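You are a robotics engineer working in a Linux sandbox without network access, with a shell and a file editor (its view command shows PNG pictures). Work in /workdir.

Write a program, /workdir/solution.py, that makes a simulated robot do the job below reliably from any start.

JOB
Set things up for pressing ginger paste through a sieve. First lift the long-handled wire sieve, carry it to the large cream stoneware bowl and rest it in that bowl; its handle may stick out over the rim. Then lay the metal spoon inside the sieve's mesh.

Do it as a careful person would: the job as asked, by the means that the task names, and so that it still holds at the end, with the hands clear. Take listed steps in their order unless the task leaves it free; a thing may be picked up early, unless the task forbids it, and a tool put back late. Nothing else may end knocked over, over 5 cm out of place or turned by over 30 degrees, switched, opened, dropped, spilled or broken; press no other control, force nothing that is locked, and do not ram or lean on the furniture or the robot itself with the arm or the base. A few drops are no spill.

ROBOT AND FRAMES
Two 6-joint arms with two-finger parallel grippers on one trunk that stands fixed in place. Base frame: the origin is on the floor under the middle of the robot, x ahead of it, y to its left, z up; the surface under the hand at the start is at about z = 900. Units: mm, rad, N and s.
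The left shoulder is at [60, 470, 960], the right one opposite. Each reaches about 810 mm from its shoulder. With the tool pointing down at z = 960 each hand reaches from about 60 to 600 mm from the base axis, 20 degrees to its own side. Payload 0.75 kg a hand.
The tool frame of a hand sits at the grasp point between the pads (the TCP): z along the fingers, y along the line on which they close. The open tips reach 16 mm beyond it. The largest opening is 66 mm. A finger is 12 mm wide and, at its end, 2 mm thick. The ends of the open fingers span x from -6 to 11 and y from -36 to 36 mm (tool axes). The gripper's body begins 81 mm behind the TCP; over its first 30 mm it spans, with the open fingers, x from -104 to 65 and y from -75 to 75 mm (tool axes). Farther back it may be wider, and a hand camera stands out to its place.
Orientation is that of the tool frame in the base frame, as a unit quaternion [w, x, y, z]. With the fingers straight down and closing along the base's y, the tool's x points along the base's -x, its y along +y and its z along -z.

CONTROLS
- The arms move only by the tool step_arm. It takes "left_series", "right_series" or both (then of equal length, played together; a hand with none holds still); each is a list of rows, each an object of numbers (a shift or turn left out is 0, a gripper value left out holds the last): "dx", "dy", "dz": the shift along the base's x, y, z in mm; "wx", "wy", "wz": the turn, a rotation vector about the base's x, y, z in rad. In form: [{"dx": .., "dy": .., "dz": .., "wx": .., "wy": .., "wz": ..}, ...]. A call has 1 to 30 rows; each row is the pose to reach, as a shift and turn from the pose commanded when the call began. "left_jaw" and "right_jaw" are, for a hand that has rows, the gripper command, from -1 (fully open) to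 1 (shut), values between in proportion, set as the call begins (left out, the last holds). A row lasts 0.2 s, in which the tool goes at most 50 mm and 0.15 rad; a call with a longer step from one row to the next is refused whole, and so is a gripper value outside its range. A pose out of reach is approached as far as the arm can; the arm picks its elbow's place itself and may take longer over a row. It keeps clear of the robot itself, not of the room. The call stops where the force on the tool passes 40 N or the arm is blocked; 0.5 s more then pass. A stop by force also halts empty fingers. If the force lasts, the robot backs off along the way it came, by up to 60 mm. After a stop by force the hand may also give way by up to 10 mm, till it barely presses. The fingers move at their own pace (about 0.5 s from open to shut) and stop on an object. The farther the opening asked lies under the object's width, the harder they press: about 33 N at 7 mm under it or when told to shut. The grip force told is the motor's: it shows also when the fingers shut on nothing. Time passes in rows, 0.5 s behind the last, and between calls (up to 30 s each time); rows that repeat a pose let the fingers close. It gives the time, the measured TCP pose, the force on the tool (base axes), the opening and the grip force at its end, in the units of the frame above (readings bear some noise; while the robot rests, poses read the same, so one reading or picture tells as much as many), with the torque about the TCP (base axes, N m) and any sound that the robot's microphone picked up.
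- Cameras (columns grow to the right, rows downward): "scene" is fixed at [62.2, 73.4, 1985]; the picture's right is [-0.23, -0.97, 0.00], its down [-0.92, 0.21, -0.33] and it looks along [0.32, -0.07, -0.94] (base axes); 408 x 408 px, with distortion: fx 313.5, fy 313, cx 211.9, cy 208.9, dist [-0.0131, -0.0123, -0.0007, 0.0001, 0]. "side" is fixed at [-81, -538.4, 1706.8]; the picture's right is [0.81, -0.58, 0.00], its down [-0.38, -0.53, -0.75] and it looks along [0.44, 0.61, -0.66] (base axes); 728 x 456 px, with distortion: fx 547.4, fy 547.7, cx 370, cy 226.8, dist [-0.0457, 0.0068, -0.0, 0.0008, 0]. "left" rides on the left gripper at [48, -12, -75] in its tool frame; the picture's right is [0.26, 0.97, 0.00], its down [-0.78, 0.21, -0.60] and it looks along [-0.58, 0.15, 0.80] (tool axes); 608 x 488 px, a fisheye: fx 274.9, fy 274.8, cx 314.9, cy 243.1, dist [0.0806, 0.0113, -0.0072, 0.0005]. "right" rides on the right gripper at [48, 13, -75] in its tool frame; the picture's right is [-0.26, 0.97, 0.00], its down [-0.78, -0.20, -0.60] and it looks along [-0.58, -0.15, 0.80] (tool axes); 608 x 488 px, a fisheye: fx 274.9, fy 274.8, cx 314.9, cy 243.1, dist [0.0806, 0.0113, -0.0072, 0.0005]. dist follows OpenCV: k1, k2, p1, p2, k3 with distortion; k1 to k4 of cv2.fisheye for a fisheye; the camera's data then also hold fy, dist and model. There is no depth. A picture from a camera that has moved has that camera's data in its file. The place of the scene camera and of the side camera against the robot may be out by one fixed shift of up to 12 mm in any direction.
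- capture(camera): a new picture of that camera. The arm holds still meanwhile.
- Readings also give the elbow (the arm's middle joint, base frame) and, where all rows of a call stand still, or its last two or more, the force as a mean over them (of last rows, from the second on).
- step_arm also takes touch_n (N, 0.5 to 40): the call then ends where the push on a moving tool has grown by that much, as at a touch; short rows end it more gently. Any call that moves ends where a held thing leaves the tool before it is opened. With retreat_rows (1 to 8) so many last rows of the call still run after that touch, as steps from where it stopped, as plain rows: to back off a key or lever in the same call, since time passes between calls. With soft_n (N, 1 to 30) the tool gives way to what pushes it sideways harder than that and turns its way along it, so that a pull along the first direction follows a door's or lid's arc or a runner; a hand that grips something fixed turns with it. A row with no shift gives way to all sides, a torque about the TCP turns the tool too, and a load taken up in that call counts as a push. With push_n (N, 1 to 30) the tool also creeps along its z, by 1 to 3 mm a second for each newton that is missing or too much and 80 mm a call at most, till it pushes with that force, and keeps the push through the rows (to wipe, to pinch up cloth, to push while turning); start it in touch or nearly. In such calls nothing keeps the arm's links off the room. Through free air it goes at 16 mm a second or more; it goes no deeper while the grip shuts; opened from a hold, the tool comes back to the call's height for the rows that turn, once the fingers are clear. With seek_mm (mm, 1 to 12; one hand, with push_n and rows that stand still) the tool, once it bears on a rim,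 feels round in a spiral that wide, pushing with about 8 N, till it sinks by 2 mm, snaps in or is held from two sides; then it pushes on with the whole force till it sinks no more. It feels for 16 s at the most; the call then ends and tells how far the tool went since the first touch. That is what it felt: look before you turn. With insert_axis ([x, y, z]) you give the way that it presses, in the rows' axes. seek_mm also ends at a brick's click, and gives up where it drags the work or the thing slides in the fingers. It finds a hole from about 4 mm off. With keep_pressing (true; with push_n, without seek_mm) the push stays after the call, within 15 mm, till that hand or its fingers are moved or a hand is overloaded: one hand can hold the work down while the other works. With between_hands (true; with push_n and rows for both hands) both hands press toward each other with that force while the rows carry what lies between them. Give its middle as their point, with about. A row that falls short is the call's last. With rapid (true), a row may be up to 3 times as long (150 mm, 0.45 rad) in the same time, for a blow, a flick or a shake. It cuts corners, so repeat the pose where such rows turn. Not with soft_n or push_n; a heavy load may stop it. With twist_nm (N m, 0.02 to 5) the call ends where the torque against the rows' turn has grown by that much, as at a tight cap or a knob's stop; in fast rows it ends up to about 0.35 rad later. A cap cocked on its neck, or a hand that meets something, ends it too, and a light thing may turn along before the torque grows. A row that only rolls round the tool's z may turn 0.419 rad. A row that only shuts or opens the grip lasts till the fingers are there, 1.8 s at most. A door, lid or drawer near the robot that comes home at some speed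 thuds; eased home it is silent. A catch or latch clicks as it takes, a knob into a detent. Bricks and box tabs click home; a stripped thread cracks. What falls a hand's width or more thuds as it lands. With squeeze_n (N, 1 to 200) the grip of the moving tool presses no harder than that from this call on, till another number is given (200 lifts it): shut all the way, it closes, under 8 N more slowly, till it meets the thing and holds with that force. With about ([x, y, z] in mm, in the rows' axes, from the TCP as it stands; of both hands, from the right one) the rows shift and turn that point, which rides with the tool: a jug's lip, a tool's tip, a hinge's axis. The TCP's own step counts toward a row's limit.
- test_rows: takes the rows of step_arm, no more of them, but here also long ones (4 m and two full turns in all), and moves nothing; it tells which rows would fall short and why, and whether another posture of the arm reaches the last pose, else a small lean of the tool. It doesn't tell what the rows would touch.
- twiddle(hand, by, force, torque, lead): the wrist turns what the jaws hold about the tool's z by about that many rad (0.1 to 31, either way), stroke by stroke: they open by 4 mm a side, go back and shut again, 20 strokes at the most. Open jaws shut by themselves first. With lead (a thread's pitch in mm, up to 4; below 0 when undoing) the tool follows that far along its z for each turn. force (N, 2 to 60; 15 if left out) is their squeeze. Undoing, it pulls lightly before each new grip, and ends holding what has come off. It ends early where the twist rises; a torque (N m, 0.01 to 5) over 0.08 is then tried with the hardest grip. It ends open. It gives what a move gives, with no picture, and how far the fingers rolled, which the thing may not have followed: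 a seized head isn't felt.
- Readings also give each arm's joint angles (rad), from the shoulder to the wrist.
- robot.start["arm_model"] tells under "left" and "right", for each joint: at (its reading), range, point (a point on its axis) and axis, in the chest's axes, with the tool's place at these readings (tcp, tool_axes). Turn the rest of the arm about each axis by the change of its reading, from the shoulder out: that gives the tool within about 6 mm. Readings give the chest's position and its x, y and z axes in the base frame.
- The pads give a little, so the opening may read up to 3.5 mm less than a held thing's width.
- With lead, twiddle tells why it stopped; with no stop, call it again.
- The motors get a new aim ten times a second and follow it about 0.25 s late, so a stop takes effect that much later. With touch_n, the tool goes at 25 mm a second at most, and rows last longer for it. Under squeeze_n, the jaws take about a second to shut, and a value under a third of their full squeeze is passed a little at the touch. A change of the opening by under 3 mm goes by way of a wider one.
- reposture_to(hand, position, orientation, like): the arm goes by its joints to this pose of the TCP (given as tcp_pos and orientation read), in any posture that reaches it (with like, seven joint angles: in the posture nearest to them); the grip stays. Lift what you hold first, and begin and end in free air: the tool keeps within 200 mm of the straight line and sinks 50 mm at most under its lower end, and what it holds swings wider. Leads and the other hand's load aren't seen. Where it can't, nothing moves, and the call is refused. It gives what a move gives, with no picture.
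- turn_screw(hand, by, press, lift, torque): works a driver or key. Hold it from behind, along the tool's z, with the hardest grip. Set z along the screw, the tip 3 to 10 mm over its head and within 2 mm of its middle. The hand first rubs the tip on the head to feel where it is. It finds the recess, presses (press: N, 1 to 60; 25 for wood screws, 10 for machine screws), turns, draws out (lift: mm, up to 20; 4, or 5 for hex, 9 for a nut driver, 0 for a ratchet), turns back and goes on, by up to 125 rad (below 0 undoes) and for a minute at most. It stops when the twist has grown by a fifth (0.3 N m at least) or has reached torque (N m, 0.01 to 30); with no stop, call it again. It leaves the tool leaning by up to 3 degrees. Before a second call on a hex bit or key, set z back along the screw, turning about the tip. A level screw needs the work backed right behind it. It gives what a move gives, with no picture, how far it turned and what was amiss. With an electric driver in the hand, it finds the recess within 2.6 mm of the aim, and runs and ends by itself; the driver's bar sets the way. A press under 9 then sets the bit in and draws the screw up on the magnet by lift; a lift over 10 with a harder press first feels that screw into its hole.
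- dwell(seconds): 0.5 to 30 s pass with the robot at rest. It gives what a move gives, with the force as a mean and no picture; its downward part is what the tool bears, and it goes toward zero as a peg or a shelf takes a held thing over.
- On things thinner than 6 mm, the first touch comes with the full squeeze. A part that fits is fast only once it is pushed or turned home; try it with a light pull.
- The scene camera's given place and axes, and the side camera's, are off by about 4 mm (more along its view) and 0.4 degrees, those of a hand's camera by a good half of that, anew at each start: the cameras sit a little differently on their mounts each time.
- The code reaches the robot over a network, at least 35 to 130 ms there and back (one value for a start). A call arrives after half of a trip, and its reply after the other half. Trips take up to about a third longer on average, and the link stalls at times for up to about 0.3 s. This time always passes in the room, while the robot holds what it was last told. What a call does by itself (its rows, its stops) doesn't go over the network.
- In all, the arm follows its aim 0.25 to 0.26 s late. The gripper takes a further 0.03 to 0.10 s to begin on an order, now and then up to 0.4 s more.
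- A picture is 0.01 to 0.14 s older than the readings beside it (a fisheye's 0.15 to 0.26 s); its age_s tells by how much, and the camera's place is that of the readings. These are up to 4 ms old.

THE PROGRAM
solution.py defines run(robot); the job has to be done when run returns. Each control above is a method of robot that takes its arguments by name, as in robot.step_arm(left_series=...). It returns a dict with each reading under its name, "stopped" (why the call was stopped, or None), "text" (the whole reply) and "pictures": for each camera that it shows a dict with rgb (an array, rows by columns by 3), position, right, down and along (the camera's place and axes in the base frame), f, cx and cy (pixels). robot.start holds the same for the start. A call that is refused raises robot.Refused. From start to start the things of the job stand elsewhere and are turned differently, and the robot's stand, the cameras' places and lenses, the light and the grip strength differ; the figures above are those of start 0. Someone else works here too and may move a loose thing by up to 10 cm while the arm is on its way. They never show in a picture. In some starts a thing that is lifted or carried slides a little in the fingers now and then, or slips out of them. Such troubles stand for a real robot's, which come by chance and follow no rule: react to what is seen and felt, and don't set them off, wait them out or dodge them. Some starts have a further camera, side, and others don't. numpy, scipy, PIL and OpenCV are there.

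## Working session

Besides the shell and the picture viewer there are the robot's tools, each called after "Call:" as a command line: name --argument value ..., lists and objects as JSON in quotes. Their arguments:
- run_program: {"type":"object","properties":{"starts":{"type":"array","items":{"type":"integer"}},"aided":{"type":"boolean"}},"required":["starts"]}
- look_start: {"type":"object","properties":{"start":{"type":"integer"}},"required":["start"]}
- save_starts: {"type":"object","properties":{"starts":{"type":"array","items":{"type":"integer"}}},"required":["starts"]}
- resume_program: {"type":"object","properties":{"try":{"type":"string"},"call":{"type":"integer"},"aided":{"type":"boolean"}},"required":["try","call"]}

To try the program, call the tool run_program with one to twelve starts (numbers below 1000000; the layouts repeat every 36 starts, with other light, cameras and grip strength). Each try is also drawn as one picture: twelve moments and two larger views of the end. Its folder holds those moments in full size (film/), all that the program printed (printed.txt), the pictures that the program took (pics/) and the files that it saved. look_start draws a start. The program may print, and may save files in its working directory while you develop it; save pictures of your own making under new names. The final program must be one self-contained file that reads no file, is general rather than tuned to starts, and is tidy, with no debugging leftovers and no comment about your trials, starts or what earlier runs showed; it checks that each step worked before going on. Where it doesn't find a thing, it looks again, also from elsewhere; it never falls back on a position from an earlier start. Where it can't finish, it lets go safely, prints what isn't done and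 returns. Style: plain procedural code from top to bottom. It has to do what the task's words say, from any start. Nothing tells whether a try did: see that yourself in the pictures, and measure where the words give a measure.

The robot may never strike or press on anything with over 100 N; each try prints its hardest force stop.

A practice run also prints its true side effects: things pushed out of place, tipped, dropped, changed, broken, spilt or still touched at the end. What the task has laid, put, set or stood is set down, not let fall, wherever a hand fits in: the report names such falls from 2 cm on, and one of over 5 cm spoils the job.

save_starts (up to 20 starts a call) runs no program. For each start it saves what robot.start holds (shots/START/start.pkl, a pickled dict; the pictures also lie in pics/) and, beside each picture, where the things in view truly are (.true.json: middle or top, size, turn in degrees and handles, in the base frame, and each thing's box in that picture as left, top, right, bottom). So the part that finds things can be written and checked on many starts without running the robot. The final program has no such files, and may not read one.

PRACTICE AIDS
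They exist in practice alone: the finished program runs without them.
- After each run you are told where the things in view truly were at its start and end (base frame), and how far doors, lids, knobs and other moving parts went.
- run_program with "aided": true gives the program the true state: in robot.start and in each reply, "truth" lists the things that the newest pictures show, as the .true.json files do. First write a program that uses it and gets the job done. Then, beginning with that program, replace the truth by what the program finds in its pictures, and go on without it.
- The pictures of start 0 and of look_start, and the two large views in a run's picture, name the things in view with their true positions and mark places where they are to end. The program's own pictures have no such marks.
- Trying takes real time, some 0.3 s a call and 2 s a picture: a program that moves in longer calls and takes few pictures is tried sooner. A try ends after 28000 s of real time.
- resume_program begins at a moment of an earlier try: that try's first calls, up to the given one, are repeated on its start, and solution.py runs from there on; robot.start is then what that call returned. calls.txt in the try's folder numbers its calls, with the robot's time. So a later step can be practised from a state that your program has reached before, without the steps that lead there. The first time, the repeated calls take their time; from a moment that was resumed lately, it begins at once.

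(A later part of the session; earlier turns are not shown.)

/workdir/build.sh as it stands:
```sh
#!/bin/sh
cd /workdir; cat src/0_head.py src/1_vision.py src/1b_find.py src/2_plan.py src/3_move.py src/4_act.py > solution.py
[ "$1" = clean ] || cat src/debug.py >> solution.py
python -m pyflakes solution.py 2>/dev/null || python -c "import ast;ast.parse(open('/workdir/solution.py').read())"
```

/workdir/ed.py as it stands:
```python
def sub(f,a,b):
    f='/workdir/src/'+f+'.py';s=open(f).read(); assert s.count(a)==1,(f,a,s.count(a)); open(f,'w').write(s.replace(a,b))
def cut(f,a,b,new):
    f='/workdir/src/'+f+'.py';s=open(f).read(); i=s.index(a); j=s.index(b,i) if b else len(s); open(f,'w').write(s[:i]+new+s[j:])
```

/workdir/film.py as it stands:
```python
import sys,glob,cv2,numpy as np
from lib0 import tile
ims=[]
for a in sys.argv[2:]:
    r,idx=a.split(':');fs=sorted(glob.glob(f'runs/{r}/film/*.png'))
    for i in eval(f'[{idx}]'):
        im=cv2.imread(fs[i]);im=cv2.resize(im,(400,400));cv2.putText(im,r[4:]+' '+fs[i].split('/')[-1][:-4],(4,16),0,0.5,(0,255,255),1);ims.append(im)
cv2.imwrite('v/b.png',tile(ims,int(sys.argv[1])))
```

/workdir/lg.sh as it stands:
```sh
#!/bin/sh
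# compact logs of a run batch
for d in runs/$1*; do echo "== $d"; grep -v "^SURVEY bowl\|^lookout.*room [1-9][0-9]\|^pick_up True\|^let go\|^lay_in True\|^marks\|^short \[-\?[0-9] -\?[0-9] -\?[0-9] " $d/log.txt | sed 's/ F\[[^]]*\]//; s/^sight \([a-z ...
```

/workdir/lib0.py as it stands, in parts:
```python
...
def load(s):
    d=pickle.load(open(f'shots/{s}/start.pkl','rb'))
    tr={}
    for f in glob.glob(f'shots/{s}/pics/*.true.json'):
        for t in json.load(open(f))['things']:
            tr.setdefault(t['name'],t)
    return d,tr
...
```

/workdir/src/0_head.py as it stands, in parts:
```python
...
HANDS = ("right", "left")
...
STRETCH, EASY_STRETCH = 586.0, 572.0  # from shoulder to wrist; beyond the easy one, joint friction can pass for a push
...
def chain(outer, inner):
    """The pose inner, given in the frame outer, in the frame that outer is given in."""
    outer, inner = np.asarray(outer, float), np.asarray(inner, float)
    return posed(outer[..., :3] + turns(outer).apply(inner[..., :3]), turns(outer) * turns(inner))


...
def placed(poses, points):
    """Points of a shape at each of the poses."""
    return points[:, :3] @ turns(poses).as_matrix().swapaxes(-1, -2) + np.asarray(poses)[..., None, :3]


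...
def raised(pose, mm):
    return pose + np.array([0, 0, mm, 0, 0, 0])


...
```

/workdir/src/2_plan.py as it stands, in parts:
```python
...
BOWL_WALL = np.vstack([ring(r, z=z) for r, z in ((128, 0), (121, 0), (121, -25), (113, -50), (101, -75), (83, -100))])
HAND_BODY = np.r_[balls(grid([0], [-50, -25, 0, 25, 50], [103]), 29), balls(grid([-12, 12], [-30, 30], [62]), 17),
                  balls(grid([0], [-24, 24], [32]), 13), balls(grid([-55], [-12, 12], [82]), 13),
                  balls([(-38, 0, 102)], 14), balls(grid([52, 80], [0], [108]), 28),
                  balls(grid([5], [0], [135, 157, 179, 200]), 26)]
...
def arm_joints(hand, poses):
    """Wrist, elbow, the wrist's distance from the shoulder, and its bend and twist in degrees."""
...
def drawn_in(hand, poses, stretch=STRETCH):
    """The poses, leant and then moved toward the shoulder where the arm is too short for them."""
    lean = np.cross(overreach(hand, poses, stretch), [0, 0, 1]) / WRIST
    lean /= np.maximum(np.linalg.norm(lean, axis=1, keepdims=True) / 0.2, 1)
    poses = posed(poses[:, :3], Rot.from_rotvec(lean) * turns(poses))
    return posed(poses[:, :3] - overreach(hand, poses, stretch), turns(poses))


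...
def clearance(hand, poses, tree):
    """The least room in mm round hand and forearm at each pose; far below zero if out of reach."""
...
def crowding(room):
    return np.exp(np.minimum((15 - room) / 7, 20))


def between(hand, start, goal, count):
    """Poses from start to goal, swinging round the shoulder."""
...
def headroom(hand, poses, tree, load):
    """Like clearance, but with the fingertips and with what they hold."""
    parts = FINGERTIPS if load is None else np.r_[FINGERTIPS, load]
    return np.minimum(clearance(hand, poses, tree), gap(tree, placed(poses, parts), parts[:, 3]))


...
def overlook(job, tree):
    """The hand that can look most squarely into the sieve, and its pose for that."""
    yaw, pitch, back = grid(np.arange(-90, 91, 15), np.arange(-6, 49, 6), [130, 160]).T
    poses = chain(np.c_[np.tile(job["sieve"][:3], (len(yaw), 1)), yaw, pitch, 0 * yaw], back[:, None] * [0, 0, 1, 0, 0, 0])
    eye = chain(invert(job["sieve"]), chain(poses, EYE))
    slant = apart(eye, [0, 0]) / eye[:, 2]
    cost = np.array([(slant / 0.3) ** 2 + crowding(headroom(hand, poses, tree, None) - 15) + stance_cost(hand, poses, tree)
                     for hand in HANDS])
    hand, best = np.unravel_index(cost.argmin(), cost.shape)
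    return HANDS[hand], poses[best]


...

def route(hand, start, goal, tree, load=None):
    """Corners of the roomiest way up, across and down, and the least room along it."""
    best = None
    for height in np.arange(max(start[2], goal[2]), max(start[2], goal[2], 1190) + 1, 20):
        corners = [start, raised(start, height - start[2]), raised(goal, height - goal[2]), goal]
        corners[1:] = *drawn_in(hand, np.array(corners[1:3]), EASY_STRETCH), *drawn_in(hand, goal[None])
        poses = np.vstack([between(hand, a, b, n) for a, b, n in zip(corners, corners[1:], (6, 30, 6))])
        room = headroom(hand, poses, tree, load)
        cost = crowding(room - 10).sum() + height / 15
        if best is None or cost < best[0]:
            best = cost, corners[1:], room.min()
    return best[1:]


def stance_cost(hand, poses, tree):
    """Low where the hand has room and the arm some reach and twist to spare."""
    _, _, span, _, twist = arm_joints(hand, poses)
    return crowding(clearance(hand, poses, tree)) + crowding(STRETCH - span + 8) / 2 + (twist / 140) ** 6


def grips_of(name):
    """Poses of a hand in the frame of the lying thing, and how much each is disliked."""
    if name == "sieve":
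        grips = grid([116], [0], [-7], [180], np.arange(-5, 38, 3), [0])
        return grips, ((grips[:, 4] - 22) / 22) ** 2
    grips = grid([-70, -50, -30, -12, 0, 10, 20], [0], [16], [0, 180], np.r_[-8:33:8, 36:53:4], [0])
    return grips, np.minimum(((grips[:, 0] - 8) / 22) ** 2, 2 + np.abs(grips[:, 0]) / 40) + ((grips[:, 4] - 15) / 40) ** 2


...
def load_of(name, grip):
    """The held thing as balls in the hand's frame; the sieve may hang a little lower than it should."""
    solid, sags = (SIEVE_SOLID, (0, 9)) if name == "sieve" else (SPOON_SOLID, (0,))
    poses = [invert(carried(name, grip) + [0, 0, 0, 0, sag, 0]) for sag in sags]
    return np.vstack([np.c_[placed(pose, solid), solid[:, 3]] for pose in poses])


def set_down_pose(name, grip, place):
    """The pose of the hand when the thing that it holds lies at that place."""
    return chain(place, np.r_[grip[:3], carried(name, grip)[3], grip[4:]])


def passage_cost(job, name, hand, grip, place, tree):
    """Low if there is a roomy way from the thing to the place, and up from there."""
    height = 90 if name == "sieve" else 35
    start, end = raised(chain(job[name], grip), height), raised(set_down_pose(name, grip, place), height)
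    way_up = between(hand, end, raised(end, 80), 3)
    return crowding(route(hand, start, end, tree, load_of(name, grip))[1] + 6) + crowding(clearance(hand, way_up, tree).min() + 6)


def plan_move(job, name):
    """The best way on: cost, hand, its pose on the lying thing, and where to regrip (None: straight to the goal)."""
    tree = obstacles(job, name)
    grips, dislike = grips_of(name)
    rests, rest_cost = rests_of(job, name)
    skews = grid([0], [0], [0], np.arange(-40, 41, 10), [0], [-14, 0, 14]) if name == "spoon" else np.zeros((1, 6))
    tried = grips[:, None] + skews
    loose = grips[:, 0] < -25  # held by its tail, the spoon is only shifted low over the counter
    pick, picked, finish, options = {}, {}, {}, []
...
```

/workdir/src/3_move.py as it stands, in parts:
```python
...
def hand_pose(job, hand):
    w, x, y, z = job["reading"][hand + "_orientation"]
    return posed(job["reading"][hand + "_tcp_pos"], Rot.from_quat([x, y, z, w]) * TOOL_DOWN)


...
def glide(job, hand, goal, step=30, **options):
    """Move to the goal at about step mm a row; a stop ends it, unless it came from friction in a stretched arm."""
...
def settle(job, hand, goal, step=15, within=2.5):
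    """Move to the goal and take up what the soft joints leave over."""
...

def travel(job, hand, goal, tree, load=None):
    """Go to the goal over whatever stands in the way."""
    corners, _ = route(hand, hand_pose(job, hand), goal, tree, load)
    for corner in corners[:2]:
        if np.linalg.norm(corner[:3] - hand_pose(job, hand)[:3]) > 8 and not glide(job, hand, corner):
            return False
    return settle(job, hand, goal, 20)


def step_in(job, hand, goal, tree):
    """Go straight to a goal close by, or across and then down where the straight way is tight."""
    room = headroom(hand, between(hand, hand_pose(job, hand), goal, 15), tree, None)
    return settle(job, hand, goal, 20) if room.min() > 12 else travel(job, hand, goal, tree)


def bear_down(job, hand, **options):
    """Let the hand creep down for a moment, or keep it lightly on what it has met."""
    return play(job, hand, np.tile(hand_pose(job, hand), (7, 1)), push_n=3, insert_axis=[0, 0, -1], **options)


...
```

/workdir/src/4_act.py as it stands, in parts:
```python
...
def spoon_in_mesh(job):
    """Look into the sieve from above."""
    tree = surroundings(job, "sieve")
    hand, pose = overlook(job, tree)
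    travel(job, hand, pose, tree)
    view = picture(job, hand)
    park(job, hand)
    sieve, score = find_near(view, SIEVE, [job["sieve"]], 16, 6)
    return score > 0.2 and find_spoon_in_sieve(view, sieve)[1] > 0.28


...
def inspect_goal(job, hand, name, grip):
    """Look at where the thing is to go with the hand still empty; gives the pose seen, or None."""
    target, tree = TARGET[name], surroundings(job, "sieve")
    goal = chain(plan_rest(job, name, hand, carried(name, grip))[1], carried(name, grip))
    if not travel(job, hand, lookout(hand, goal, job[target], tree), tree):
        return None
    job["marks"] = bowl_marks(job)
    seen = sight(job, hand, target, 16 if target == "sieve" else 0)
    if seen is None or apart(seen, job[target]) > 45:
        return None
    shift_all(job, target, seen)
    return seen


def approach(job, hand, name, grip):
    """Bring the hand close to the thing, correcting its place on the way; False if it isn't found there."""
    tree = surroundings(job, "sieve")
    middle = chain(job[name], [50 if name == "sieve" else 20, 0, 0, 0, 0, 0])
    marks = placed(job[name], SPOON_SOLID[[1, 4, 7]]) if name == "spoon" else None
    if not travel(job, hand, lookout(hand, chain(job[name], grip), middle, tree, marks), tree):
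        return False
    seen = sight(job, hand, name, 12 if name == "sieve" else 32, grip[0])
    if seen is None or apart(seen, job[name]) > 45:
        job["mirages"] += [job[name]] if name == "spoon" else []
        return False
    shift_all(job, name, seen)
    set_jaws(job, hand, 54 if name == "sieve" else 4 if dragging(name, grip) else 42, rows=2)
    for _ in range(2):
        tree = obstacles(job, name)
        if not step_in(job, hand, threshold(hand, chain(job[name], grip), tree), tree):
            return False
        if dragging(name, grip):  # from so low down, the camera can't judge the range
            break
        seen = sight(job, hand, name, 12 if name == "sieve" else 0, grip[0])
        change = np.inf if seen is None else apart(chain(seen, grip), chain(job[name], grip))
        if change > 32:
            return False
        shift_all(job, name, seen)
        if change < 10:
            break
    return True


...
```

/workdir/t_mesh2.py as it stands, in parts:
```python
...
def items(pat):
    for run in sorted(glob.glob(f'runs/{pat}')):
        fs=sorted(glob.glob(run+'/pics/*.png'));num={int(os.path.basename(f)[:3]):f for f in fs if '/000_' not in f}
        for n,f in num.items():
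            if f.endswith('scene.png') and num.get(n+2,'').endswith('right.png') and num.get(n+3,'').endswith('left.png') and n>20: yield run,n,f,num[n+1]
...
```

```bash
cd /workdir && ./lg.sh 037_start122; ./lg.sh 037_start110; ./lg.sh 037_start130 "PLAN\|STOP\|light\|dragged\|mesh\|END"
```

```text
== runs/037_start122
SURVEY spoon 0.56 [-4 -5 -1 -0]
PLAN sieve cost 1.1 right [116 0 -7 180 22 0] via None
rest cost 0.7 [443 104 998 -125 22 0] hand [380 14 1035 55 23 -0]
  see bowl 0.64 err [-1 -10 -5 1 0 -1] pic 15
  see sieve 0.39 err [-4 -4 0 1 1 -3] pic 19
  see sieve 0.41 err [-3 7 0 1 -1 0] pic 23
  see sieve 0.37 err [-3 4 0 2 -0 -1] pic 27
light t50 r [399 -228 958 91 28 1] w22.0 g12
sq200 in hand [110 -1 -12 178 43 5] sieve [996 -89 15 3] t55 r [399 -227 1013 91 28 1] w21.9 g24
rest cost 0.4 [442 99 998 -125 25 0] hand [380 10 1041 55 20 -0]
route room 5 top 1176
short [-19 -25 0 -0 11 0] of [380 10 1176 55 20 -0]
follow False 0.79 | 0.47 held [109 3 -12 175 43 7] pic 41
touch True t74 r [380 11 1040 55 20 0] w22.2 g11 dz -0
SURVEY spoon 0.58 [-4 -5 -1 -0]
PLAN spoon cost 19.2 right [38 -11 15 19 56 0] via [512 -86 913 3 -15 -5]
  see spoon 0.39 err [-3 -7 -1 -0 1 -3] pic 62
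short [0 -1 -10 1 -1 -0] of [636 -85 946 23 56 0]
sunk True t131 r [693 -58 921 23 57 0] w4.4 g0
dragged t139 r [577 -86 960 23 42 0] w4.4 g0 spoon [518 -79 900 -1 -2 17]
short [8 5 13 -0 1 1] of [533 -122 1180 20 46 5]
SURVEY spoon 0.53 [0 -10 2 2]
PLAN spoon cost 10.9 right [10 0 16 0 8 14] via [431 -107 900 -45 0 0]
  see spoon 0.36 err [-2 -7 -0 -2 4 -15] pic 87
  see spoon 0.41 err [-2 -5 -1 -1 3 -12] pic 91
touch True t185 r [527 -82 921 1 9 15] w42.0 g0 dz 5
shut t190 r [528 -80 917 1 9 15] w4.0 g25
touch True t205 r [439 -109 917 -45 8 16] w3.8 g26 dz 1
short [3 3 12 -1 -0 1] of [428 -120 1180 -47 8 28]
SURVEY spoon 0.59 [3 -7 2 -0]
PLAN spoon cost 6.0 left [-12 0 16 0 52 14] via None
rest cost 0.9 [410 87 982 22 -33 0] hand [409 87 1001 22 19 -0]
  see sieve 0.34 err [1 2 -1 -3 -1 -3] pic 124
  see spoon 0.39 err [1 4 -1 -3 3 1] pic 128
route room -22 top 1179
  see spoon 0.37 err [14 1 -1 1 -1 7] pic 135
route room -21 top 1169
  see spoon 0.42 err [11 0 -1 -1 0 5] pic 141
touch True t278 l [435 -92 923 -43 52 13] w42.0 g0 dz 7
shut t283 l [436 -92 922 -44 52 14] w1.5 g25
rest cost 0.9 [414 87 982 27 -34 0] hand [413 86 1002 27 18 0]
route room -5 top 1177
follow True 0.73 | 0.70 held [-12 12 -9 57 -20 -94] pic 156
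rest cost 0.8 [421 100 982 27 -34 0] hand [420 99 1002 27 18 0]
follow False 0.78 | 0.69 held [-12 13 -8 57 -17 -91] pic 161
touch True t308 l [420 100 1007 27 18 0] w1.5 g25 dz 5
short [6 -3 -16 1 -2 -2] of [449 158 1180 -78 27 9]
in mesh 0.50 sieve 0.41 pic 179
END sieve [467 118 997 -94 18 10] spoon [426 107 965 17 -42 43] bowl [462 138]
== runs/037_start110
SURVEY spoon 0.49 [2 -2 2 -0]
PLAN sieve cost 0.5 right [116 0 -7 180 22 0] via None
rest cost 0.4 [440 99 998 -125 25 0] hand [378 11 1041 55 20 -0]
  see bowl 0.62 err [2 -13 -9 -1 -1 -1] pic 15
  see sieve 0.43 err [-3 -9 0 -3 2 -3] pic 20
  see sieve 0.43 err [-0 -0 0 -2 1 -3] pic 25
light t47 r [394 -233 960 87 28 3] w23.0 g12
light t54 r [393 -227 951 87 28 3] w21.0 g11
sq200 in hand [109 -3 -19 173 39 10] sieve [1003 -90 11 5] t59 r [395 -227 1005 87 28 3] w20.7 g28
rest cost 0.4 [445 96 998 -125 25 0] hand [383 8 1041 55 20 -0]
route room -2 top 1176
short [-18 -26 2 -0 12 0] of [383 8 1176 55 20 -0]
follow False 0.80 | 0.62 held [107 3 -20 172 38 8] pic 41
touch True t76 r [384 9 1038 55 20 0] w21.0 g10 dz -3
SURVEY spoon 0.53 [-3 -12 1 -0]
PLAN spoon cost 12.1 right [20 0 16 0 24 0] via [451 -117 900 -40 0 0]
  see spoon 0.52 err [-3 -10 -1 -2 1 -2] pic 62
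  see spoon 0.36 err [-2 -4 -2 -2 -3 -1] pic 67
touch True t132 r [580 -102 914 64 25 -1] w42.3 g0 dz -2
shut t137 r [578 -97 914 65 26 -1] w4.2 g29
touch True t158 r [469 -120 920 -40 24 2] w4.2 g29 dz 4
short [7 10 9 -0 -0 1] of [422 -176 1180 -46 24 15]
SURVEY spoon 0.59 [-4 -9 2 -0]
PLAN spoon cost 7.3 left [-12 0 16 0 52 14] via None
rest cost 0.8 [413 88 982 35 -34 0] hand [412 87 1002 35 18 0]
  see sieve 0.39 err [-3 -12 -4 -2 -0 -1] pic 103
route room 2 top 1170
  see spoon 0.44 err [-9 -16 -1 0 -2 6] pic 108
route room -18 top 1173
  see spoon 0.34 err [4 -13 -2 -1 -0 0] pic 114
route room -24 top 1176
  see spoon 0.37 err [9 -14 -2 -3 4 4] pic 120
touch True t233 l [452 -107 923 -37 52 15] w42.0 g0 dz 7
shut t237 l [455 -106 926 -40 52 18] w13.2 g28
rest cost 0.8 [417 84 982 32 -34 0] hand [417 84 1002 32 18 0]
route room -6 top 1157
follow True 0.66 | 0.70 held [-19 8 -4 75 -31 -92] pic 136
rest cost 0.7 [436 117 982 32 -34 0] hand [435 116 1002 32 18 0]
follow False 0.73 | 0.55 held [-19 8 -2 79 -22 -88] pic 141
touch True t266 l [433 115 1004 33 17 -1] w1.4 g29 dz 2
short [8 -6 -16 1 -2 -2] of [448 168 1180 -78 26 9]
in mesh 0.31 sieve 0.37 pic 160
END sieve [464 134 997 -106 17 -6] spoon [429 112 976 22 -46 92] bowl [467 150]
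== runs/037_start130
PLAN sieve cost 2.0 right [116 0 -7 180 22 0] via None
light t49 r [344 -181 958 90 28 -1] w22.8 g10
PLAN spoon cost 8.4 right [60 -2 16 -115 52 -0] via [528 -45 897 162 7 15]
dragged t139 r [496 14 960 49 42 -2] w3.4 g0 spoon [567 -32 900 -180 -2 17]
PLAN spoon cost 5.1 right [10 0 16 190 36 0] via [366 -72 900 -98 0 0]
STOP t196 r [572 -17 967 11 41 4] w1.4 g33 goal [558 -32 1067 6 49 13] (right hand): the force on the tool passed its limit at 40
PLAN spoon cost 1.3 left [10 0 16 -10 32 0] via None
in mesh 0.34 sieve 0.33 pic 166
END sieve [396 153 996 -126 17 4] spoon [365 130 978 64 -46 98] bowl [401 170]
```

```bash
cd /workdir && ./lg.sh 037_start136 | sed -n 18,75p
```

```text
SURVEY spoon 0.49 [1 7 5 -0]
PLAN sieve cost 0.2 left [116 0 -7 180 22 0] via None
rest cost 0.1 [435 232 998 150 25 0] hand [342 286 1041 -30 20 -0]
  see bowl 0.53 err [5 5 6 -1 -1 -1] pic 87
  see sieve 0.47 err [-4 -7 0 -1 -3 -2] pic 90
  see sieve 0.49 err [12 -6 0 -1 -4 -2] pic 95
  see sieve 0.43 err [10 -4 0 -1 -4 -3] pic 99
light t187 l [352 -3 958 0 29 3] w21.6 g12
sq200 in hand [103 4 -12 175 44 8] sieve [996 -177 16 3] t192 l [353 -3 1013 1 28 3] w21.1 g27
rest cost 0.1 [444 232 998 150 25 0] hand [350 286 1041 -30 20 -0]
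route room -2 top 1176
STOP t194 l [348 3 1058 1 28 2] w21.1 g26 goal [328 56 1176 7 32 -10] (left hand): the force on the tool passed its limit at 40
follow False 0.67 | 0.56 held [101 1 -11 178 43 7] pic 114
touch True t216 l [351 286 1045 -30 22 -0] w21.6 g9 dz 4
SURVEY spoon 0.42 [1 6 5 -0]
PLAN spoon cost 10.5 left [20 0 16 40 36 14] via None
rest cost 0.2 [394 259 986 -37 -44 0] hand [414 244 983 -37 -8 0]
route room -200 top 1259
  see sieve 0.32 err [-1 1 4 1 -0 -3] pic 141
  see spoon 0.37 err [-1 8 -1 -1 1 0] pic 144
route room -3 top 1133
STOP t268 l [633 86 978 -43 39 15] w41.9 g0 goal [634 88 961 -42 38 14] (left hand): the force on the tool passed its limit at 40
short [-1 -2 17 -1 1 1] of [634 88 961 -42 38 14]
short [8 -7 -16 0 -1 -1] of [558 143 1180 -44 46 16]
SURVEY spoon 0.46 [1 7 5 -0]
PLAN spoon cost 31.3 left [20 0 16 40 36 14] via None
rest cost 0.1 [410 236 986 -35 -44 0] hand [431 221 983 -35 -8 -0]
route room -200 top 1291
  see sieve 0.33 err [-1 1 3 -0 -0 -4] pic 162
  see spoon 0.37 err [-1 2 -1 -1 0 0] pic 165
route room -3 top 1177
short [0 -1 10 0 1 0] of [634 82 961 -42 39 14]
  see spoon 0.48 err [2 -7 -1 1 -2 1] pic 172
STOP t322 l [638 78 975 -43 41 16] w41.9 g0 goal [638 73 928 -42 39 14] (left hand): the force on the tool passed its limit at 42
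short [-1 6 47 -1 5 2] of [638 72 928 -42 36 14]
touch False t322 l [638 78 975 -43 41 16] w41.9 g0 dz 59
pick_up False t322 l [638 78 975 -43 41 16] w41.9 g0
route room -24 top 1155
STOP t331 l [636 73 1008 -87 45 24] w42.9 g0 goal [636 73 944 -86 40 21] (left hand): the force on the tool passed its limit at 40
STOP t334 l [638 69 1015 -94 42 30] w39.8 g0 goal [636 73 944 -86 40 21] (left hand): the force on the tool passed its limit at 41
short [-1 -3 71 -12 6 16] of [638 72 944 -82 36 14]
route room -24 top 1184
STOP t346 l [633 70 989 -86 43 22] w39.8 g0 goal [636 73 944 -86 40 21] (left hand): the arm was blocked (forearm on something out
STOP t348 l [635 70 990 -87 43 23] w39.8 g0 goal [636 73 944 -86 40 21] (left hand): the force on the tool passed its limit at 40
short [-3 -3 46 -5 7 9] of [638 72 944 -82 36 14]
STOP t354 l [638 70 993 -84 45 21] w39.8 g0 goal [636 73 930 -86 39 20] (left hand): the force on the tool passed its limit at 40
short [0 -2 63 -2 9 7] of [638 72 930 -82 36 14]
touch False t354 l [638 70 993 -84 45 21] w39.8 g0 dz 77
SURVEY spoon 0.50 [0 8 5 -0]
PLAN spoon cost 16.7 left [10 0 16 30 32 14] via None
rest cost 0.1 [403 241 985 -41 -43 0] hand [416 229 990 -41 -11 0]
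route room -200 top 1294
  see sieve 0.34 err [2 -1 2 1 -0 -4] pic 208
  see spoon 0.38 err [-0 9 -0 -3 5 2] pic 211
route room -6 top 1184
STOP t414 l [635 96 971 -53 35 16] w42.0 g0 goal [635 98 961 -52 35 15] (left hand): the force on the tool passed its limit at 40
short [0 -2 10 -0 1 1] of [635 98 961 -52 35 15]
short [9 -6 -14 0 -2 -1] of [566 143 1180 -56 46 21]
```

```bash
cd /workdir && grep -n "STOP" runs/037_start136/log.txt | cut -c1-200 | head -16; grep -n "^SURVEY bowl" runs/037_start136/log.txt | cut -c1-90; python film.py 4 037_start136:2,3,4,5 037_start110:8,9,10,11
```

```text
41:STOP t194 l [348 3 1058 1 28 2] w21.1 g26 F[-10 27 -15] goal [328 56 1176 7 32 -10] (left hand): the force on the tool passed its limit at 40
58:STOP t268 l [633 86 978 -43 39 15] w41.9 g0 F[20 -16 12] goal [634 88 961 -42 38 14] (left hand): the force on the tool passed its limit at 40
74:STOP t322 l [638 78 975 -43 41 16] w41.9 g0 F[12 -9 7] goal [638 73 928 -42 39 14] (left hand): the force on the tool passed its limit at 42
79:STOP t331 l [636 73 1008 -87 45 24] w42.9 g0 F[29 -16 8] goal [636 73 944 -86 40 21] (left hand): the force on the tool passed its limit at 40
80:STOP t334 l [638 69 1015 -94 42 30] w39.8 g0 F[23 -13 14] goal [636 73 944 -86 40 21] (left hand): the force on the tool passed its limit at 41
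83:STOP t346 l [633 70 989 -86 43 22] w39.8 g0 F[20 -9 8] goal [636 73 944 -86 40 21] (left hand): the arm was blocked (forearm on something out
84:STOP t348 l [635 70 990 -87 43 23] w39.8 g0 F[23 -12 9] goal [636 73 944 -86 40 21] (left hand): the force on the tool passed its limit at 40
87:STOP t354 l [638 70 993 -84 45 21] w39.8 g0 F[12 -7 4] goal [636 73 930 -86 39 20] (left hand): the force on the tool passed its limit at 40
103:STOP t414 l [635 96 971 -53 35 16] w42.0 g0 F[20 -14 9] goal [635 98 961 -52 35 15] (left hand): the force on the tool passed its limit at 40
119:STOP t469 l [636 75 971 -43 41 14] w42.0 g0 F[20 -16 10] goal [638 73 928 -43 39 14] (left hand): the force on the tool passed its limit at 40
144:STOP t588 l [602 83 1020 -41 56 9] w41.5 g0 F[-2 2 1] goal [601 91 952 -46 48 14] (left hand): the force on the tool passed its limit at 40
184:STOP t826 l [641 74 982 -48 42 16] w41.7 g0 F[3 -2 5] goal [640 77 961 -48 41 15] (left hand): the force on the tool passed its limit at 40
187:STOP t831 l [641 77 979 -47 42 16] w41.7 g0 F[10 -9 8] goal [641 75 928 -47 39 15] (left hand): the force on the tool passed its limit at 40
192:STOP t840 l [639 72 990 -81 43 21] w41.5 g0 F[9 -2 4] goal [640 75 944 -80 40 19] (left hand): the arm was blocked (forearm on something out
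193:STOP t843 l [641 74 990 -81 43 22] w41.7 g0 F[25 -13 10] goal [640 75 944 -80 40 19] (left hand): the force on the tool passed its limit at 40
197:STOP t853 l [636 64 990 -81 44 21] w41.7 g0 F[18 -10 6] goal [640 75 944 -80 40 19] (left hand): the arm was blocked (forearm on something out
1:SURVEY bowl 1.36 [-1 2 0 0] | sieve_in_bowl 0.41 [66 -168 -2 22] | sieve 1.00 [-2 5 -0 0
8:SURVEY bowl 1.42 [-4 5 0 0] | sieve_in_bowl 0.33 [-2 -115 -34 22] | sieve 1.06 [-3 6 0 0
25:SURVEY bowl 1.43 [-4 6 0 0] | sieve_in_bowl 0.37 [10 172 110 22] | sieve 1.05 [-2 6 0 0
46:SURVEY bowl 1.33 [-4 5 0 0] | sieve_in_bowl 0.93 [-2 6 -3 -2] | sieve 0.48 [171 -73 60 
61:SURVEY bowl 1.50 [-4 5 0 0] | sieve_in_bowl 0.92 [-2 6 0 -0] | sieve 0.48 [153 -51 60 -
92:SURVEY bowl 1.43 [-4 5 0 0] | sieve_in_bowl 0.92 [-3 4 -1 -0] | sieve 0.47 [109 -39 63 
106:SURVEY bowl 1.48 [-4 6 0 0] | sieve_in_bowl 0.89 [-5 4 -1 1] | sieve 0.48 [147 -51 52 
125:SURVEY bowl 1.58 [-4 6 0 0] | sieve_in_bowl 0.87 [-5 9 -2 -2] | sieve 0.47 [150 -47 49
134:SURVEY bowl 1.58 [-4 6 0 0] | sieve_in_bowl 0.84 [-4 9 -2 -2] | sieve 0.47 [149 -47 49
147:SURVEY bowl 1.58 [-4 6 0 0] | sieve_in_bowl 0.84 [-6 5 -3 -2] | sieve 0.48 [150 -49 46
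153:SURVEY bowl 1.59 [-4 6 0 0] | sieve_in_bowl 0.85 [-6 5 -2 -2] | sieve 0.48 [150 -48 46
160:SURVEY bowl 1.58 [-4 6 0 0] | sieve_in_bowl 0.87 [-6 5 -2 -2] | sieve 0.47 [150 -48 46
170:SURVEY bowl 1.52 [-4 6 0 0] | sieve_in_bowl 0.80 [-4 6 1 -2] | sieve 0.47 [162 -60 58 
206:SURVEY bowl 1.48 [-4 5 0 0] | sieve_in_bowl 0.94 [-5 4 -1 0] | sieve 0.50 [110 -47 -16
212:SURVEY bowl 1.47 [-4 5 0 0] | sieve_in_bowl 0.90 [-6 5 -1 0] | sieve 0.48 [121 -55 45 
221:SURVEY bowl 1.48 [-4 5 0 0] | sieve_in_bowl 0.91 [-5 3 -2 0] | sieve 0.48 [121 -55 45 
```

View /workdir/v/b.png

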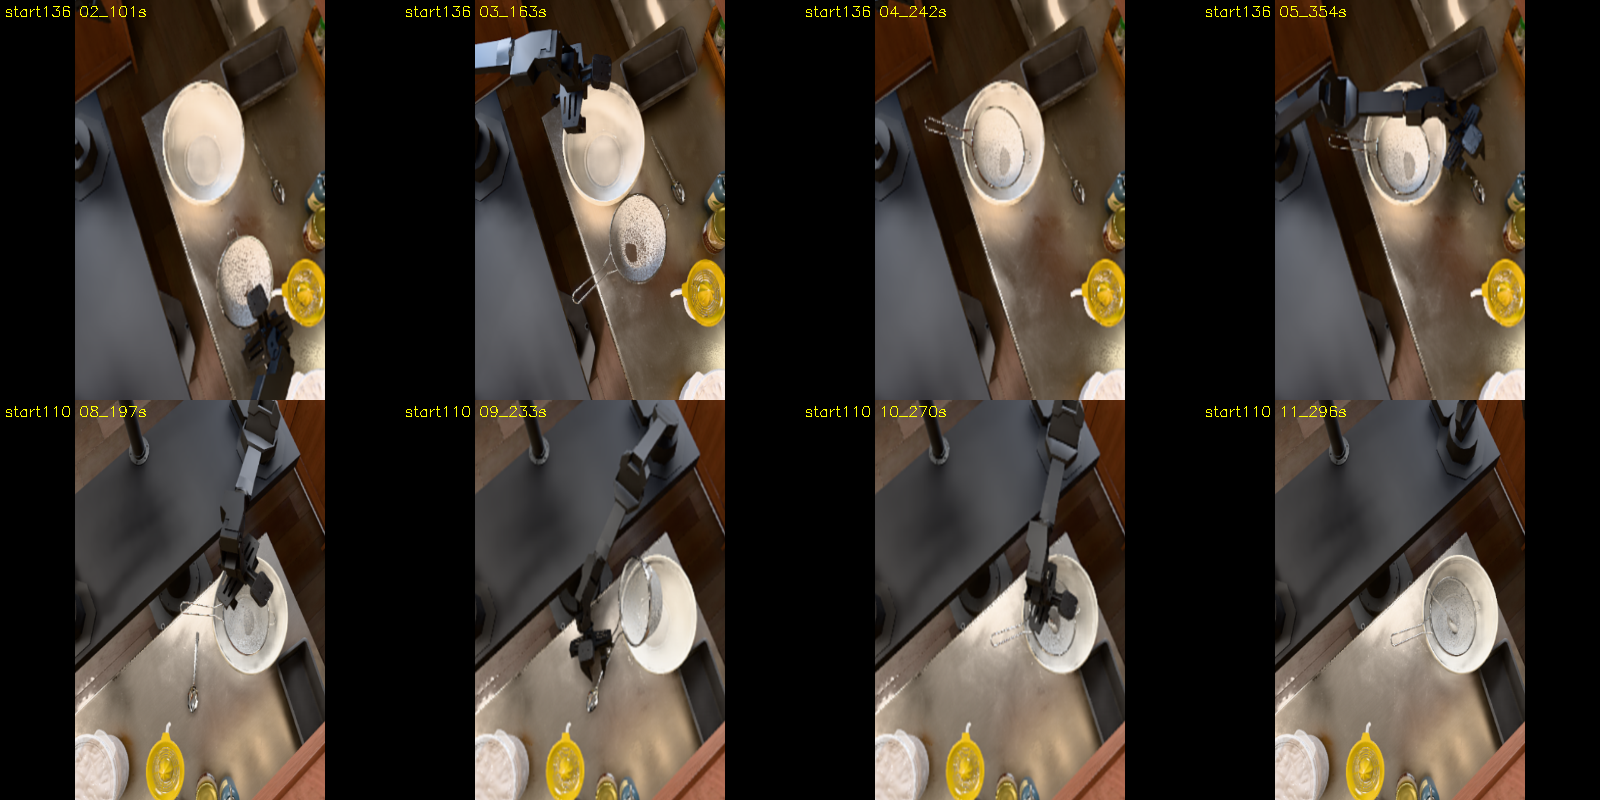

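```bash
cd /workdir; cat > t_room.py <<'EOF'
from t_plan import *
b=np.array([450,220,1025,0,0,0.]);tree=cKDTree(placed(b,BOWL_WALL))
for p in ([633,86,978,-43,39,15],[638,78,975,-43,41,16],[636,73,1008,-87,45,24],[633,70,989,-86,43,22],[635,96,971,-53,35,16],[602,83,1020,-41,56,9],[641,74,982,-48,42,16],[634,88,916,-42,38,14]):
    p=np.array([p],float);w,e,span,bend,tw=arm_joints('left',p)
    fa=w[:,None]+np.linspace(0,1,11)[:,None]*(e-w)[:,None]
    print(p[0],'wrist',w[0],'elbow',e[0],'span %.0f bend %.0f tw %.0f'%(span[0],bend[0],tw[0]))
    print('    fore',tree.query(fa[0])[0],'body',tree.query(placed(p[0],HAND_BODY))[0]-HAND_BODY[:,3])
EOF
OMP_NUM_THREADS=1 python t_room.py; grep -n "STOP" runs/037_start136/log.txt | wc -l; python - <<'EOF'
import pickle
d=pickle.load(open('/workdir/shots/0/start.pkl','rb'))
m=d['arm_model']['left']
print(m if not isinstance(m,dict) else {k:v for k,v in m.items()})
EOF
```

```text
[633.  86. 978. -43.  39.  15.] wrist [ 509.  131. 1128.] elbow [ 270.  312. 1116.] span 587 bend 53 tw 4
    fore [104. 110. 121. 130. 127. 114. 102.  95.  95. 103. 118.] body [25. 19. 17. 19. 24. 41. 33. 58. 52. 73. 67.  1.  0. -5. 70. 98. 35. 48. 65. 81.]
[638.  78. 975. -43.  41.  16.] wrist [ 508.  124. 1120.] elbow [ 271.  307. 1110.] span 589 bend 51 tw 6
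    fore [ 95. 100. 111. 120. 120. 108.  96.  88.  88.  95. 110.] body [ 31.  23.  19.  20.  23.  51.  40.  66.  58.  83.  75.  10.   6.  -1.  72. 100.  31.  42.  57.  73.]
[ 636.   73. 1008.  -87.   45.   24.] wrist [ 548.  198. 1137.] elbow [ 287.  344. 1122.] span 586 bend 49 tw -57
    fore [114. 121. 132. 141. 136. 121. 108. 102. 102. 109. 124.] body [  8.  19.  32.  47.  65.  27.  64.  43.  78.  61.  87.  10.  26.  18.  77. 101.  49.  62.  76.  91.]
[633.  70. 989. -86.  43.  22.] wrist [ 550.  191. 1124.] elbow [ 289.  339. 1115.] span 587 bend 50 tw -56
    fore [101. 109. 122. 135. 132. 116. 101.  93.  93. 100. 115.] body [-5.  7. 22. 38. 56. 28. 62. 40. 74. 65. 87. 16. 28. 10. 65. 90. 36. 48. 63. 78.]
[635.  96. 971. -53.  35.  16.] wrist [ 525.  151. 1128.] elbow [ 278.  320. 1114.] span 588 bend 55 tw -12
    fore [105. 113. 127. 143. 138. 119. 103.  94.  93. 100. 114.] body [ 8.  9. 13. 20. 30. 32. 38. 48. 56. 67. 71. -6.  1. -7. 65. 93. 32. 47. 64. 82.]
[ 602.   83. 1020.  -41.   56.    9.] wrist [ 458.  167. 1130.] elbow [ 224.  345. 1186.] span 529 bend 24 tw 12
    fore [125. 138. 140. 136. 132. 133. 140. 151. 167. 186. 208.] body [ 21.  21.  23.  25.  27.  17.  10.  39.  34.  44.  37.  -2.   4.  14.  72.  98.  51.  68.  85. 101.]
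[641.  74. 982. -48.  42.  16.] wrist [ 514.  133. 1125.] elbow [ 274.  311. 1111.] span 589 bend 49 tw -1
    fore [100. 106. 118. 129. 127. 113.  99.  91.  89.  96. 111.] body [ 29.  24.  24.  26.  32.  49.  45.  66.  64.  83.  80.  11.  11.   2.  76. 104.  36.  48.  62.  78.]
[634.  88. 916. -42.  38.  14.] wrist [ 513.  132. 1069.] elbow [ 275.  310. 1108.] span 576 bend 45 tw 7
    fore [ 46.  63.  84. 102. 103.  91.  78.  72.  76.  88. 108.] body [30. 20. 14. 12. 12. 58. 50. 72. 63. 91. 85. 21. 18.  8. 46. 71. -5. -9.  5. 22.]
18
{'at': [-0.00209, -0.3351, 0.0, 1.58581, 0.00087, 1.90136, -0.00314], 'range': [[-3.05433, 3.05433], [-1.81514, 1.22173], [0.0, 0.0], [0.03491, 3.10669], [-3.05433, 3.05433], [-1.8326, 2.19911], [-3.05433, 3.05433]], 'point': [[60.0, 470.0, -48.0], [60.0, 470.0, 0.0], [60.0, 470.0, 0.0], [17.6, 469.9, 302.9], [207.4, 470.3, 365.8], [302.3, 470.5, 397.3], [301.3, 470.4, 292.6]], 'axis': [[0.0, 0.0, -1.0], [-0.0021, 1.0, 0.0], [0.0, 0.0, 0.0], [-0.0021, 1.0, 0.0], [-0.9492, -0.002, -0.3147], [-0.0018, 1.0, -0.0008], [0.0105, 0.0009, 0.9999]], 'slides': [False, False, False, False, False, False, False], 'tcp': [300.3, 470.3, 197.6], 'tool_axes': [[-1.0, 0.0006, 0.0097], [0.0006, 1.0, -0.0009], [-0.0097, -0.0009, -1.0]]}
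```

View /workdir/runs/037_start136/film/05_354s.png

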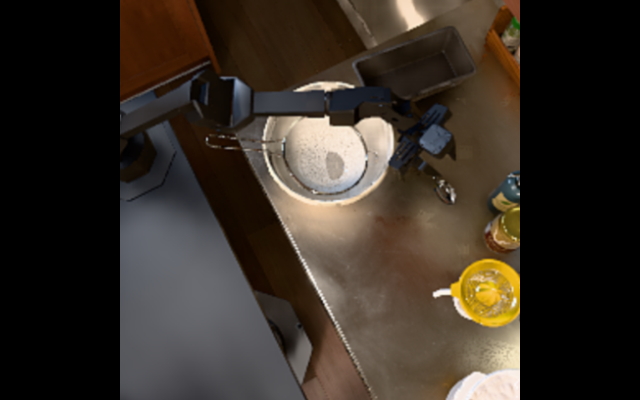

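```bash
cd /workdir && cat > e_tmp.py <<'EOF'
from ed import *
cut('2_plan','def route(','def grips_of(','''def route(hand, start, goal, tree, load=None):
    """Corners of the roomiest way up, across and down, and the least room along it."""
    best = None
    for height in np.arange(goal[2], max(goal[2], 1190) + 1, 20):
        tops = np.array([raised(start, max(height - start[2], 0)), raised(goal, height - goal[2])])
        corners = [start, *drawn_in(hand, tops, EASY_STRETCH), *drawn_in(hand, goal[None])]
        poses = np.vstack([between(hand, a, b, n) for a, b, n in zip(corners, corners[1:], (6, 30, 6))])
        room = headroom(hand, poses, tree, load)
        cost = crowding(room - 10).sum() + height / 15
        if best is None or cost < best[0]:
            best = cost, corners[1:], room.min()
    return best[1:]


def stance_cost(hand, poses, tree, rises=(35, 70, 110, 150)):
    """Low where the hand has room, also on its way down and up, and the arm some reach and twist to spare."""
    _, _, span, _, twist = arm_joints(hand, poses)
    room = clearance(hand, poses, tree)
    for rise in rises:
        roomy = room > 0
        if roomy.any():
            above = drawn_in(hand, raised(poses[roomy], rise), STRETCH if rise < 50 else EASY_STRETCH)
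            room[roomy] = np.minimum(room[roomy], clearance(hand, above, tree))
    return crowding(room - 5) + crowding(STRETCH - span + 8) / 2 + (twist / 140) ** 6


''')
sub('2_plan','''    cost = np.array([(slant / 0.3) ** 2 + crowding(headroom(hand, poses, tree, None) - 15) + stance_cost(hand, poses, tree)
                     for hand in HANDS])
''','''    cost = [crowding(headroom(hand, poses, tree, None) - 15) + stance_cost(hand, poses, tree, ()) for hand in HANDS]
    cost = np.array(cost) + (slant / 0.3) ** 2
''')
cut('2_plan','def passage_cost(','def plan_move(','''def passage_cost(job, name, hand, grip, place, tree):
    """Low if there is a roomy way for the held thing from where it lies to the place."""
    height = 90 if name == "sieve" else 35
    start, end = raised(chain(job[name], grip), height), raised(set_down_pose(name, grip, place), height)
    return crowding(route(hand, start, end, tree, load_of(name, grip))[1] + 6)


''')
cut('3_move','def travel(','def bear_down(','''def travel(job, hand, goal, tree, load=None):
    """Go to the goal over whatever stands in the way; an empty hand doesn't set out where there is no room."""
    corners, room = route(hand, hand_pose(job, hand), goal, tree, load)
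    if room < 0 and load is None:
        return False
    for corner in corners[:2]:
        if np.linalg.norm(corner[:3] - hand_pose(job, hand)[:3]) > 8 and not glide(job, hand, corner):
            return False
    return settle(job, hand, goal, 20)


''')
sub('4_act','if not step_in(job, hand,','if not travel(job, hand,')
sub('4_act','''    travel(job, hand, pose, tree)
    view''','''    travel(job, hand, pose, tree)
    view''')
EOF
python e_tmp.py; ./build.sh; export OMP_NUM_THREADS=1; time python t_plan2.py "range(36)" | grep -v "sieve [0-9.]* .*-> rest" | sed 's/-> rest \[[^]]*\]//' | cut -c1-100
```

```text
 0 D=685 18.7s
   spoon 5.3 right s10 y10 t36 room 38 -> VIA [ 435. -100.  -52.]
   spoon 1.6 left s10 y0 t40 room 25  hand [993.  53.  -5.  -0.] room 33
 1 D=638 5.7s
   spoon 4.4 right s-12 y180 t32 room 38  hand [982.  42.  44.  -0.] room 18
 2 D=707 23.1s
   spoon 23.9 right s10 y0 t16 room 38 -> VIA [ 417. -123.  -83.]
   spoon 19.0 right s-12 y180 t52 room 28  hand [985.  55.  55.   0.] room 1
 3 D=871 8.2s
   sieve 3.1 right s116 y180 t22 room 33 -> VIA [ 471.   31. -170.]
   spoon 2.0 left s0 y-10 t48 room 28  hand [1000.  -20.    3.   -0.] room 28
 4 D=661 6.3s
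   spoon 4.2 right s-12 y180 t32 room 38  hand [982.  78.  44.   0.] room 18
 5 D=638 5.5s
   spoon 3.7 right s-12 y180 t32 room 38  hand [982.  42.  44.  -0.] room 18
 6 D=626 4.4s
   spoon 4.4 right s-12 y-20 t52 room 38  hand [1005.   50.   15.   -0.] room 26
 7 D=657 14.1s
   spoon 5.4 right s-12 y170 t32 room 26  hand [982.  47.  44.   0.] room 18
 8 D=685 18.7s
   spoon 6.8 right s10 y0 t36 room 37 -> VIA [ 445. -109.  -51.]
   spoon 2.6 left s0 y0 t40 room 20  hand [998.  42.   4.   0.] room 32
 9 D=596 5.7s
   spoon 3.0 right s20 y180 t16 room 37  hand [996.  94.  15.   0.] room 28
10 D=725 19.5s
   spoon 5.9 right s10 y0 t16 room 26 -> VIA [415. -72. -60.]
   spoon 1.1 left s10 y0 t32 room 30  hand [993.  48. -13.  -0.] room 37
11 D=679 24.9s
   spoon 9.5 right s10 y0 t32 room 38 -> VIA [ 449. -166.  -73.]
   spoon 6.1 right s-12 y180 t36 room 36  hand [981.  51.  47.   0.] room 15
12 D=684 19.8s
   spoon 5.2 right s10 y180 t40 room 38 -> VIA [ 407. -117.  -61.]
   spoon 1.9 left s0 y0 t36 room 25  hand [998.  48.  -1.   0.] room 38
13 D=659 6.3s
   spoon 4.8 right s-12 y190 t32 room 38  hand [982.  47.  44.   0.] room 18
14 D=707 20.7s
   spoon 27.5 right s-30 y10 t36 room 38 -> VIA [ 410. -229. -108.]
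   spoon 18.8 right s-12 y180 t52 room 38  hand [985.  55.  55.   0.] room 1
15 D=714 31.2s
   spoon 11.6 right s62 y-95 t56 room 36 -> VIA [553. -65. 155.]
   spoon 7.8 right s0 y200 t40 room 34 -> VIA [428. -98. -59.]
   spoon 2.2 left s0 y0 t36 room 22  hand [998.  48.  -1.   0.] room 38
16 D=638 13.1s
   spoon 6.1 right s-12 y-20 t52 room 26  hand [1005.   38.   24.   -0.] room 19
17 D=596 5.7s
   spoon 3.5 right s-12 y170 t24 room 26  hand [982.  73.  36.  -0.] room 22
18 D=717 16.9s
   spoon 9.2 right s10 y0 t24 room 38 -> VIA [429. -80. -59.]
   spoon 3.9 left s20 y0 t36 room 20  hand [986.  48.  -9.   0.] room 36
19 D=730 5.9s
   spoon 2.4 left s10 y20 t36 room 30  hand [993.  53.  -9.   0.] room 35
20 D=638 5.4s
   spoon 4.7 right s-12 y180 t32 room 37  hand [982.  42.  44.  -0.] room 18
21 D=596 5.6s
   spoon 3.0 right s-12 y180 t24 room 38  hand [982.  73.  36.  -0.] room 22
22 D=725 31.1s
   spoon 8.1 right s60 y-114 t52 room 38 -> VIA [531. -65. 162.]
   spoon 6.7 right s0 y190 t36 room 38 -> VIA [403. -63. -56.]
   spoon 1.5 left s20 y0 t32 room 25  hand [986.  48. -13.  -0.] room 38
23 D=611 6.1s
   spoon 2.3 right s0 y0 t52 room 38  hand [998.  60.  15.   0.] room 22
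24 D=725 18.4s
   spoon 4.7 right s10 y0 t24 room 26 -> VIA [419. -80. -50.]
   spoon 1.1 left s10 y-10 t32 room 32  hand [993.  48. -13.  -0.] room 37
25 D=647 13.8s
   spoon 5.4 right s-12 y10 t52 room 38  hand [1006.   60.   23.    0.] room 17
26 D=674 23.6s
   spoon 8.7 right s10 y0 t32 room 38 -> VIA [ 425. -165.  -69.]
   spoon 5.4 right s-12 y180 t36 room 38  hand [981.  64.  47.   0.] room 15
27 D=638 12.2s
   spoon 5.5 right s-12 y-10 t52 room 28  hand [1005.   38.   24.   -0.] room 19
28 D=793 30.7s
   sieve 3.6 right s116 y180 t22 room 33 -> VIA [431. -24. 170.]
   spoon 13.9 right s78 y118 t56 room 30 -> VIA [505.  72. -86.]
   spoon 6.8 right s59 y119 t56 room 38 -> VIA [412. -25. -83.]
   spoon 2.4 left s10 y10 t16 room 27  hand [992. -70. -18.   0.] room 29
29 D=702 17.5s
   spoon 6.3 right s10 y10 t36 room 38 -> VIA [ 422. -115.  -69.]
   spoon 2.4 left s10 y0 t40 room 22  hand [993.  48.  -5.  -0.] room 33
30 D=627 6.3s
   spoon 3.5 right s-12 y190 t24 room 38  hand [982.  78.  36.   0.] room 22
31 D=638 13.7s
   spoon 5.3 right s-12 y160 t32 room 33  hand [982.  42.  44.  -0.] room 18
32 D=691 19.1s
   spoon 4.0 right s10 y180 t16 room 38 -> VIA [409. -95. -61.]
   spoon 1.3 left s10 y0 t36 room 26  hand [993.  53.  -9.   0.] room 35
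33 D=713 20.8s
   spoon 3.5 right s10 y180 t16 room 38 -> VIA [401. -82. -57.]
   spoon 0.8 left s10 y0 t32 room 33  hand [993.  53. -13.  -0.] room 37
34 D=629 6.3s
   spoon 3.2 right s-12 y180 t24 room 38  hand [982.  78.  36.   0.] room 22
35 D=806 8.0s
   sieve 3.1 right s116 y180 t22 room 33 -> VIA [418. -13. 173.]
   spoon 2.1 left s0 y0 t40 room 28  hand [1000.  -30.   -5.    0.] room 32
real	4m28.163s
user	8m25.042s
sys	0m2.608s
```

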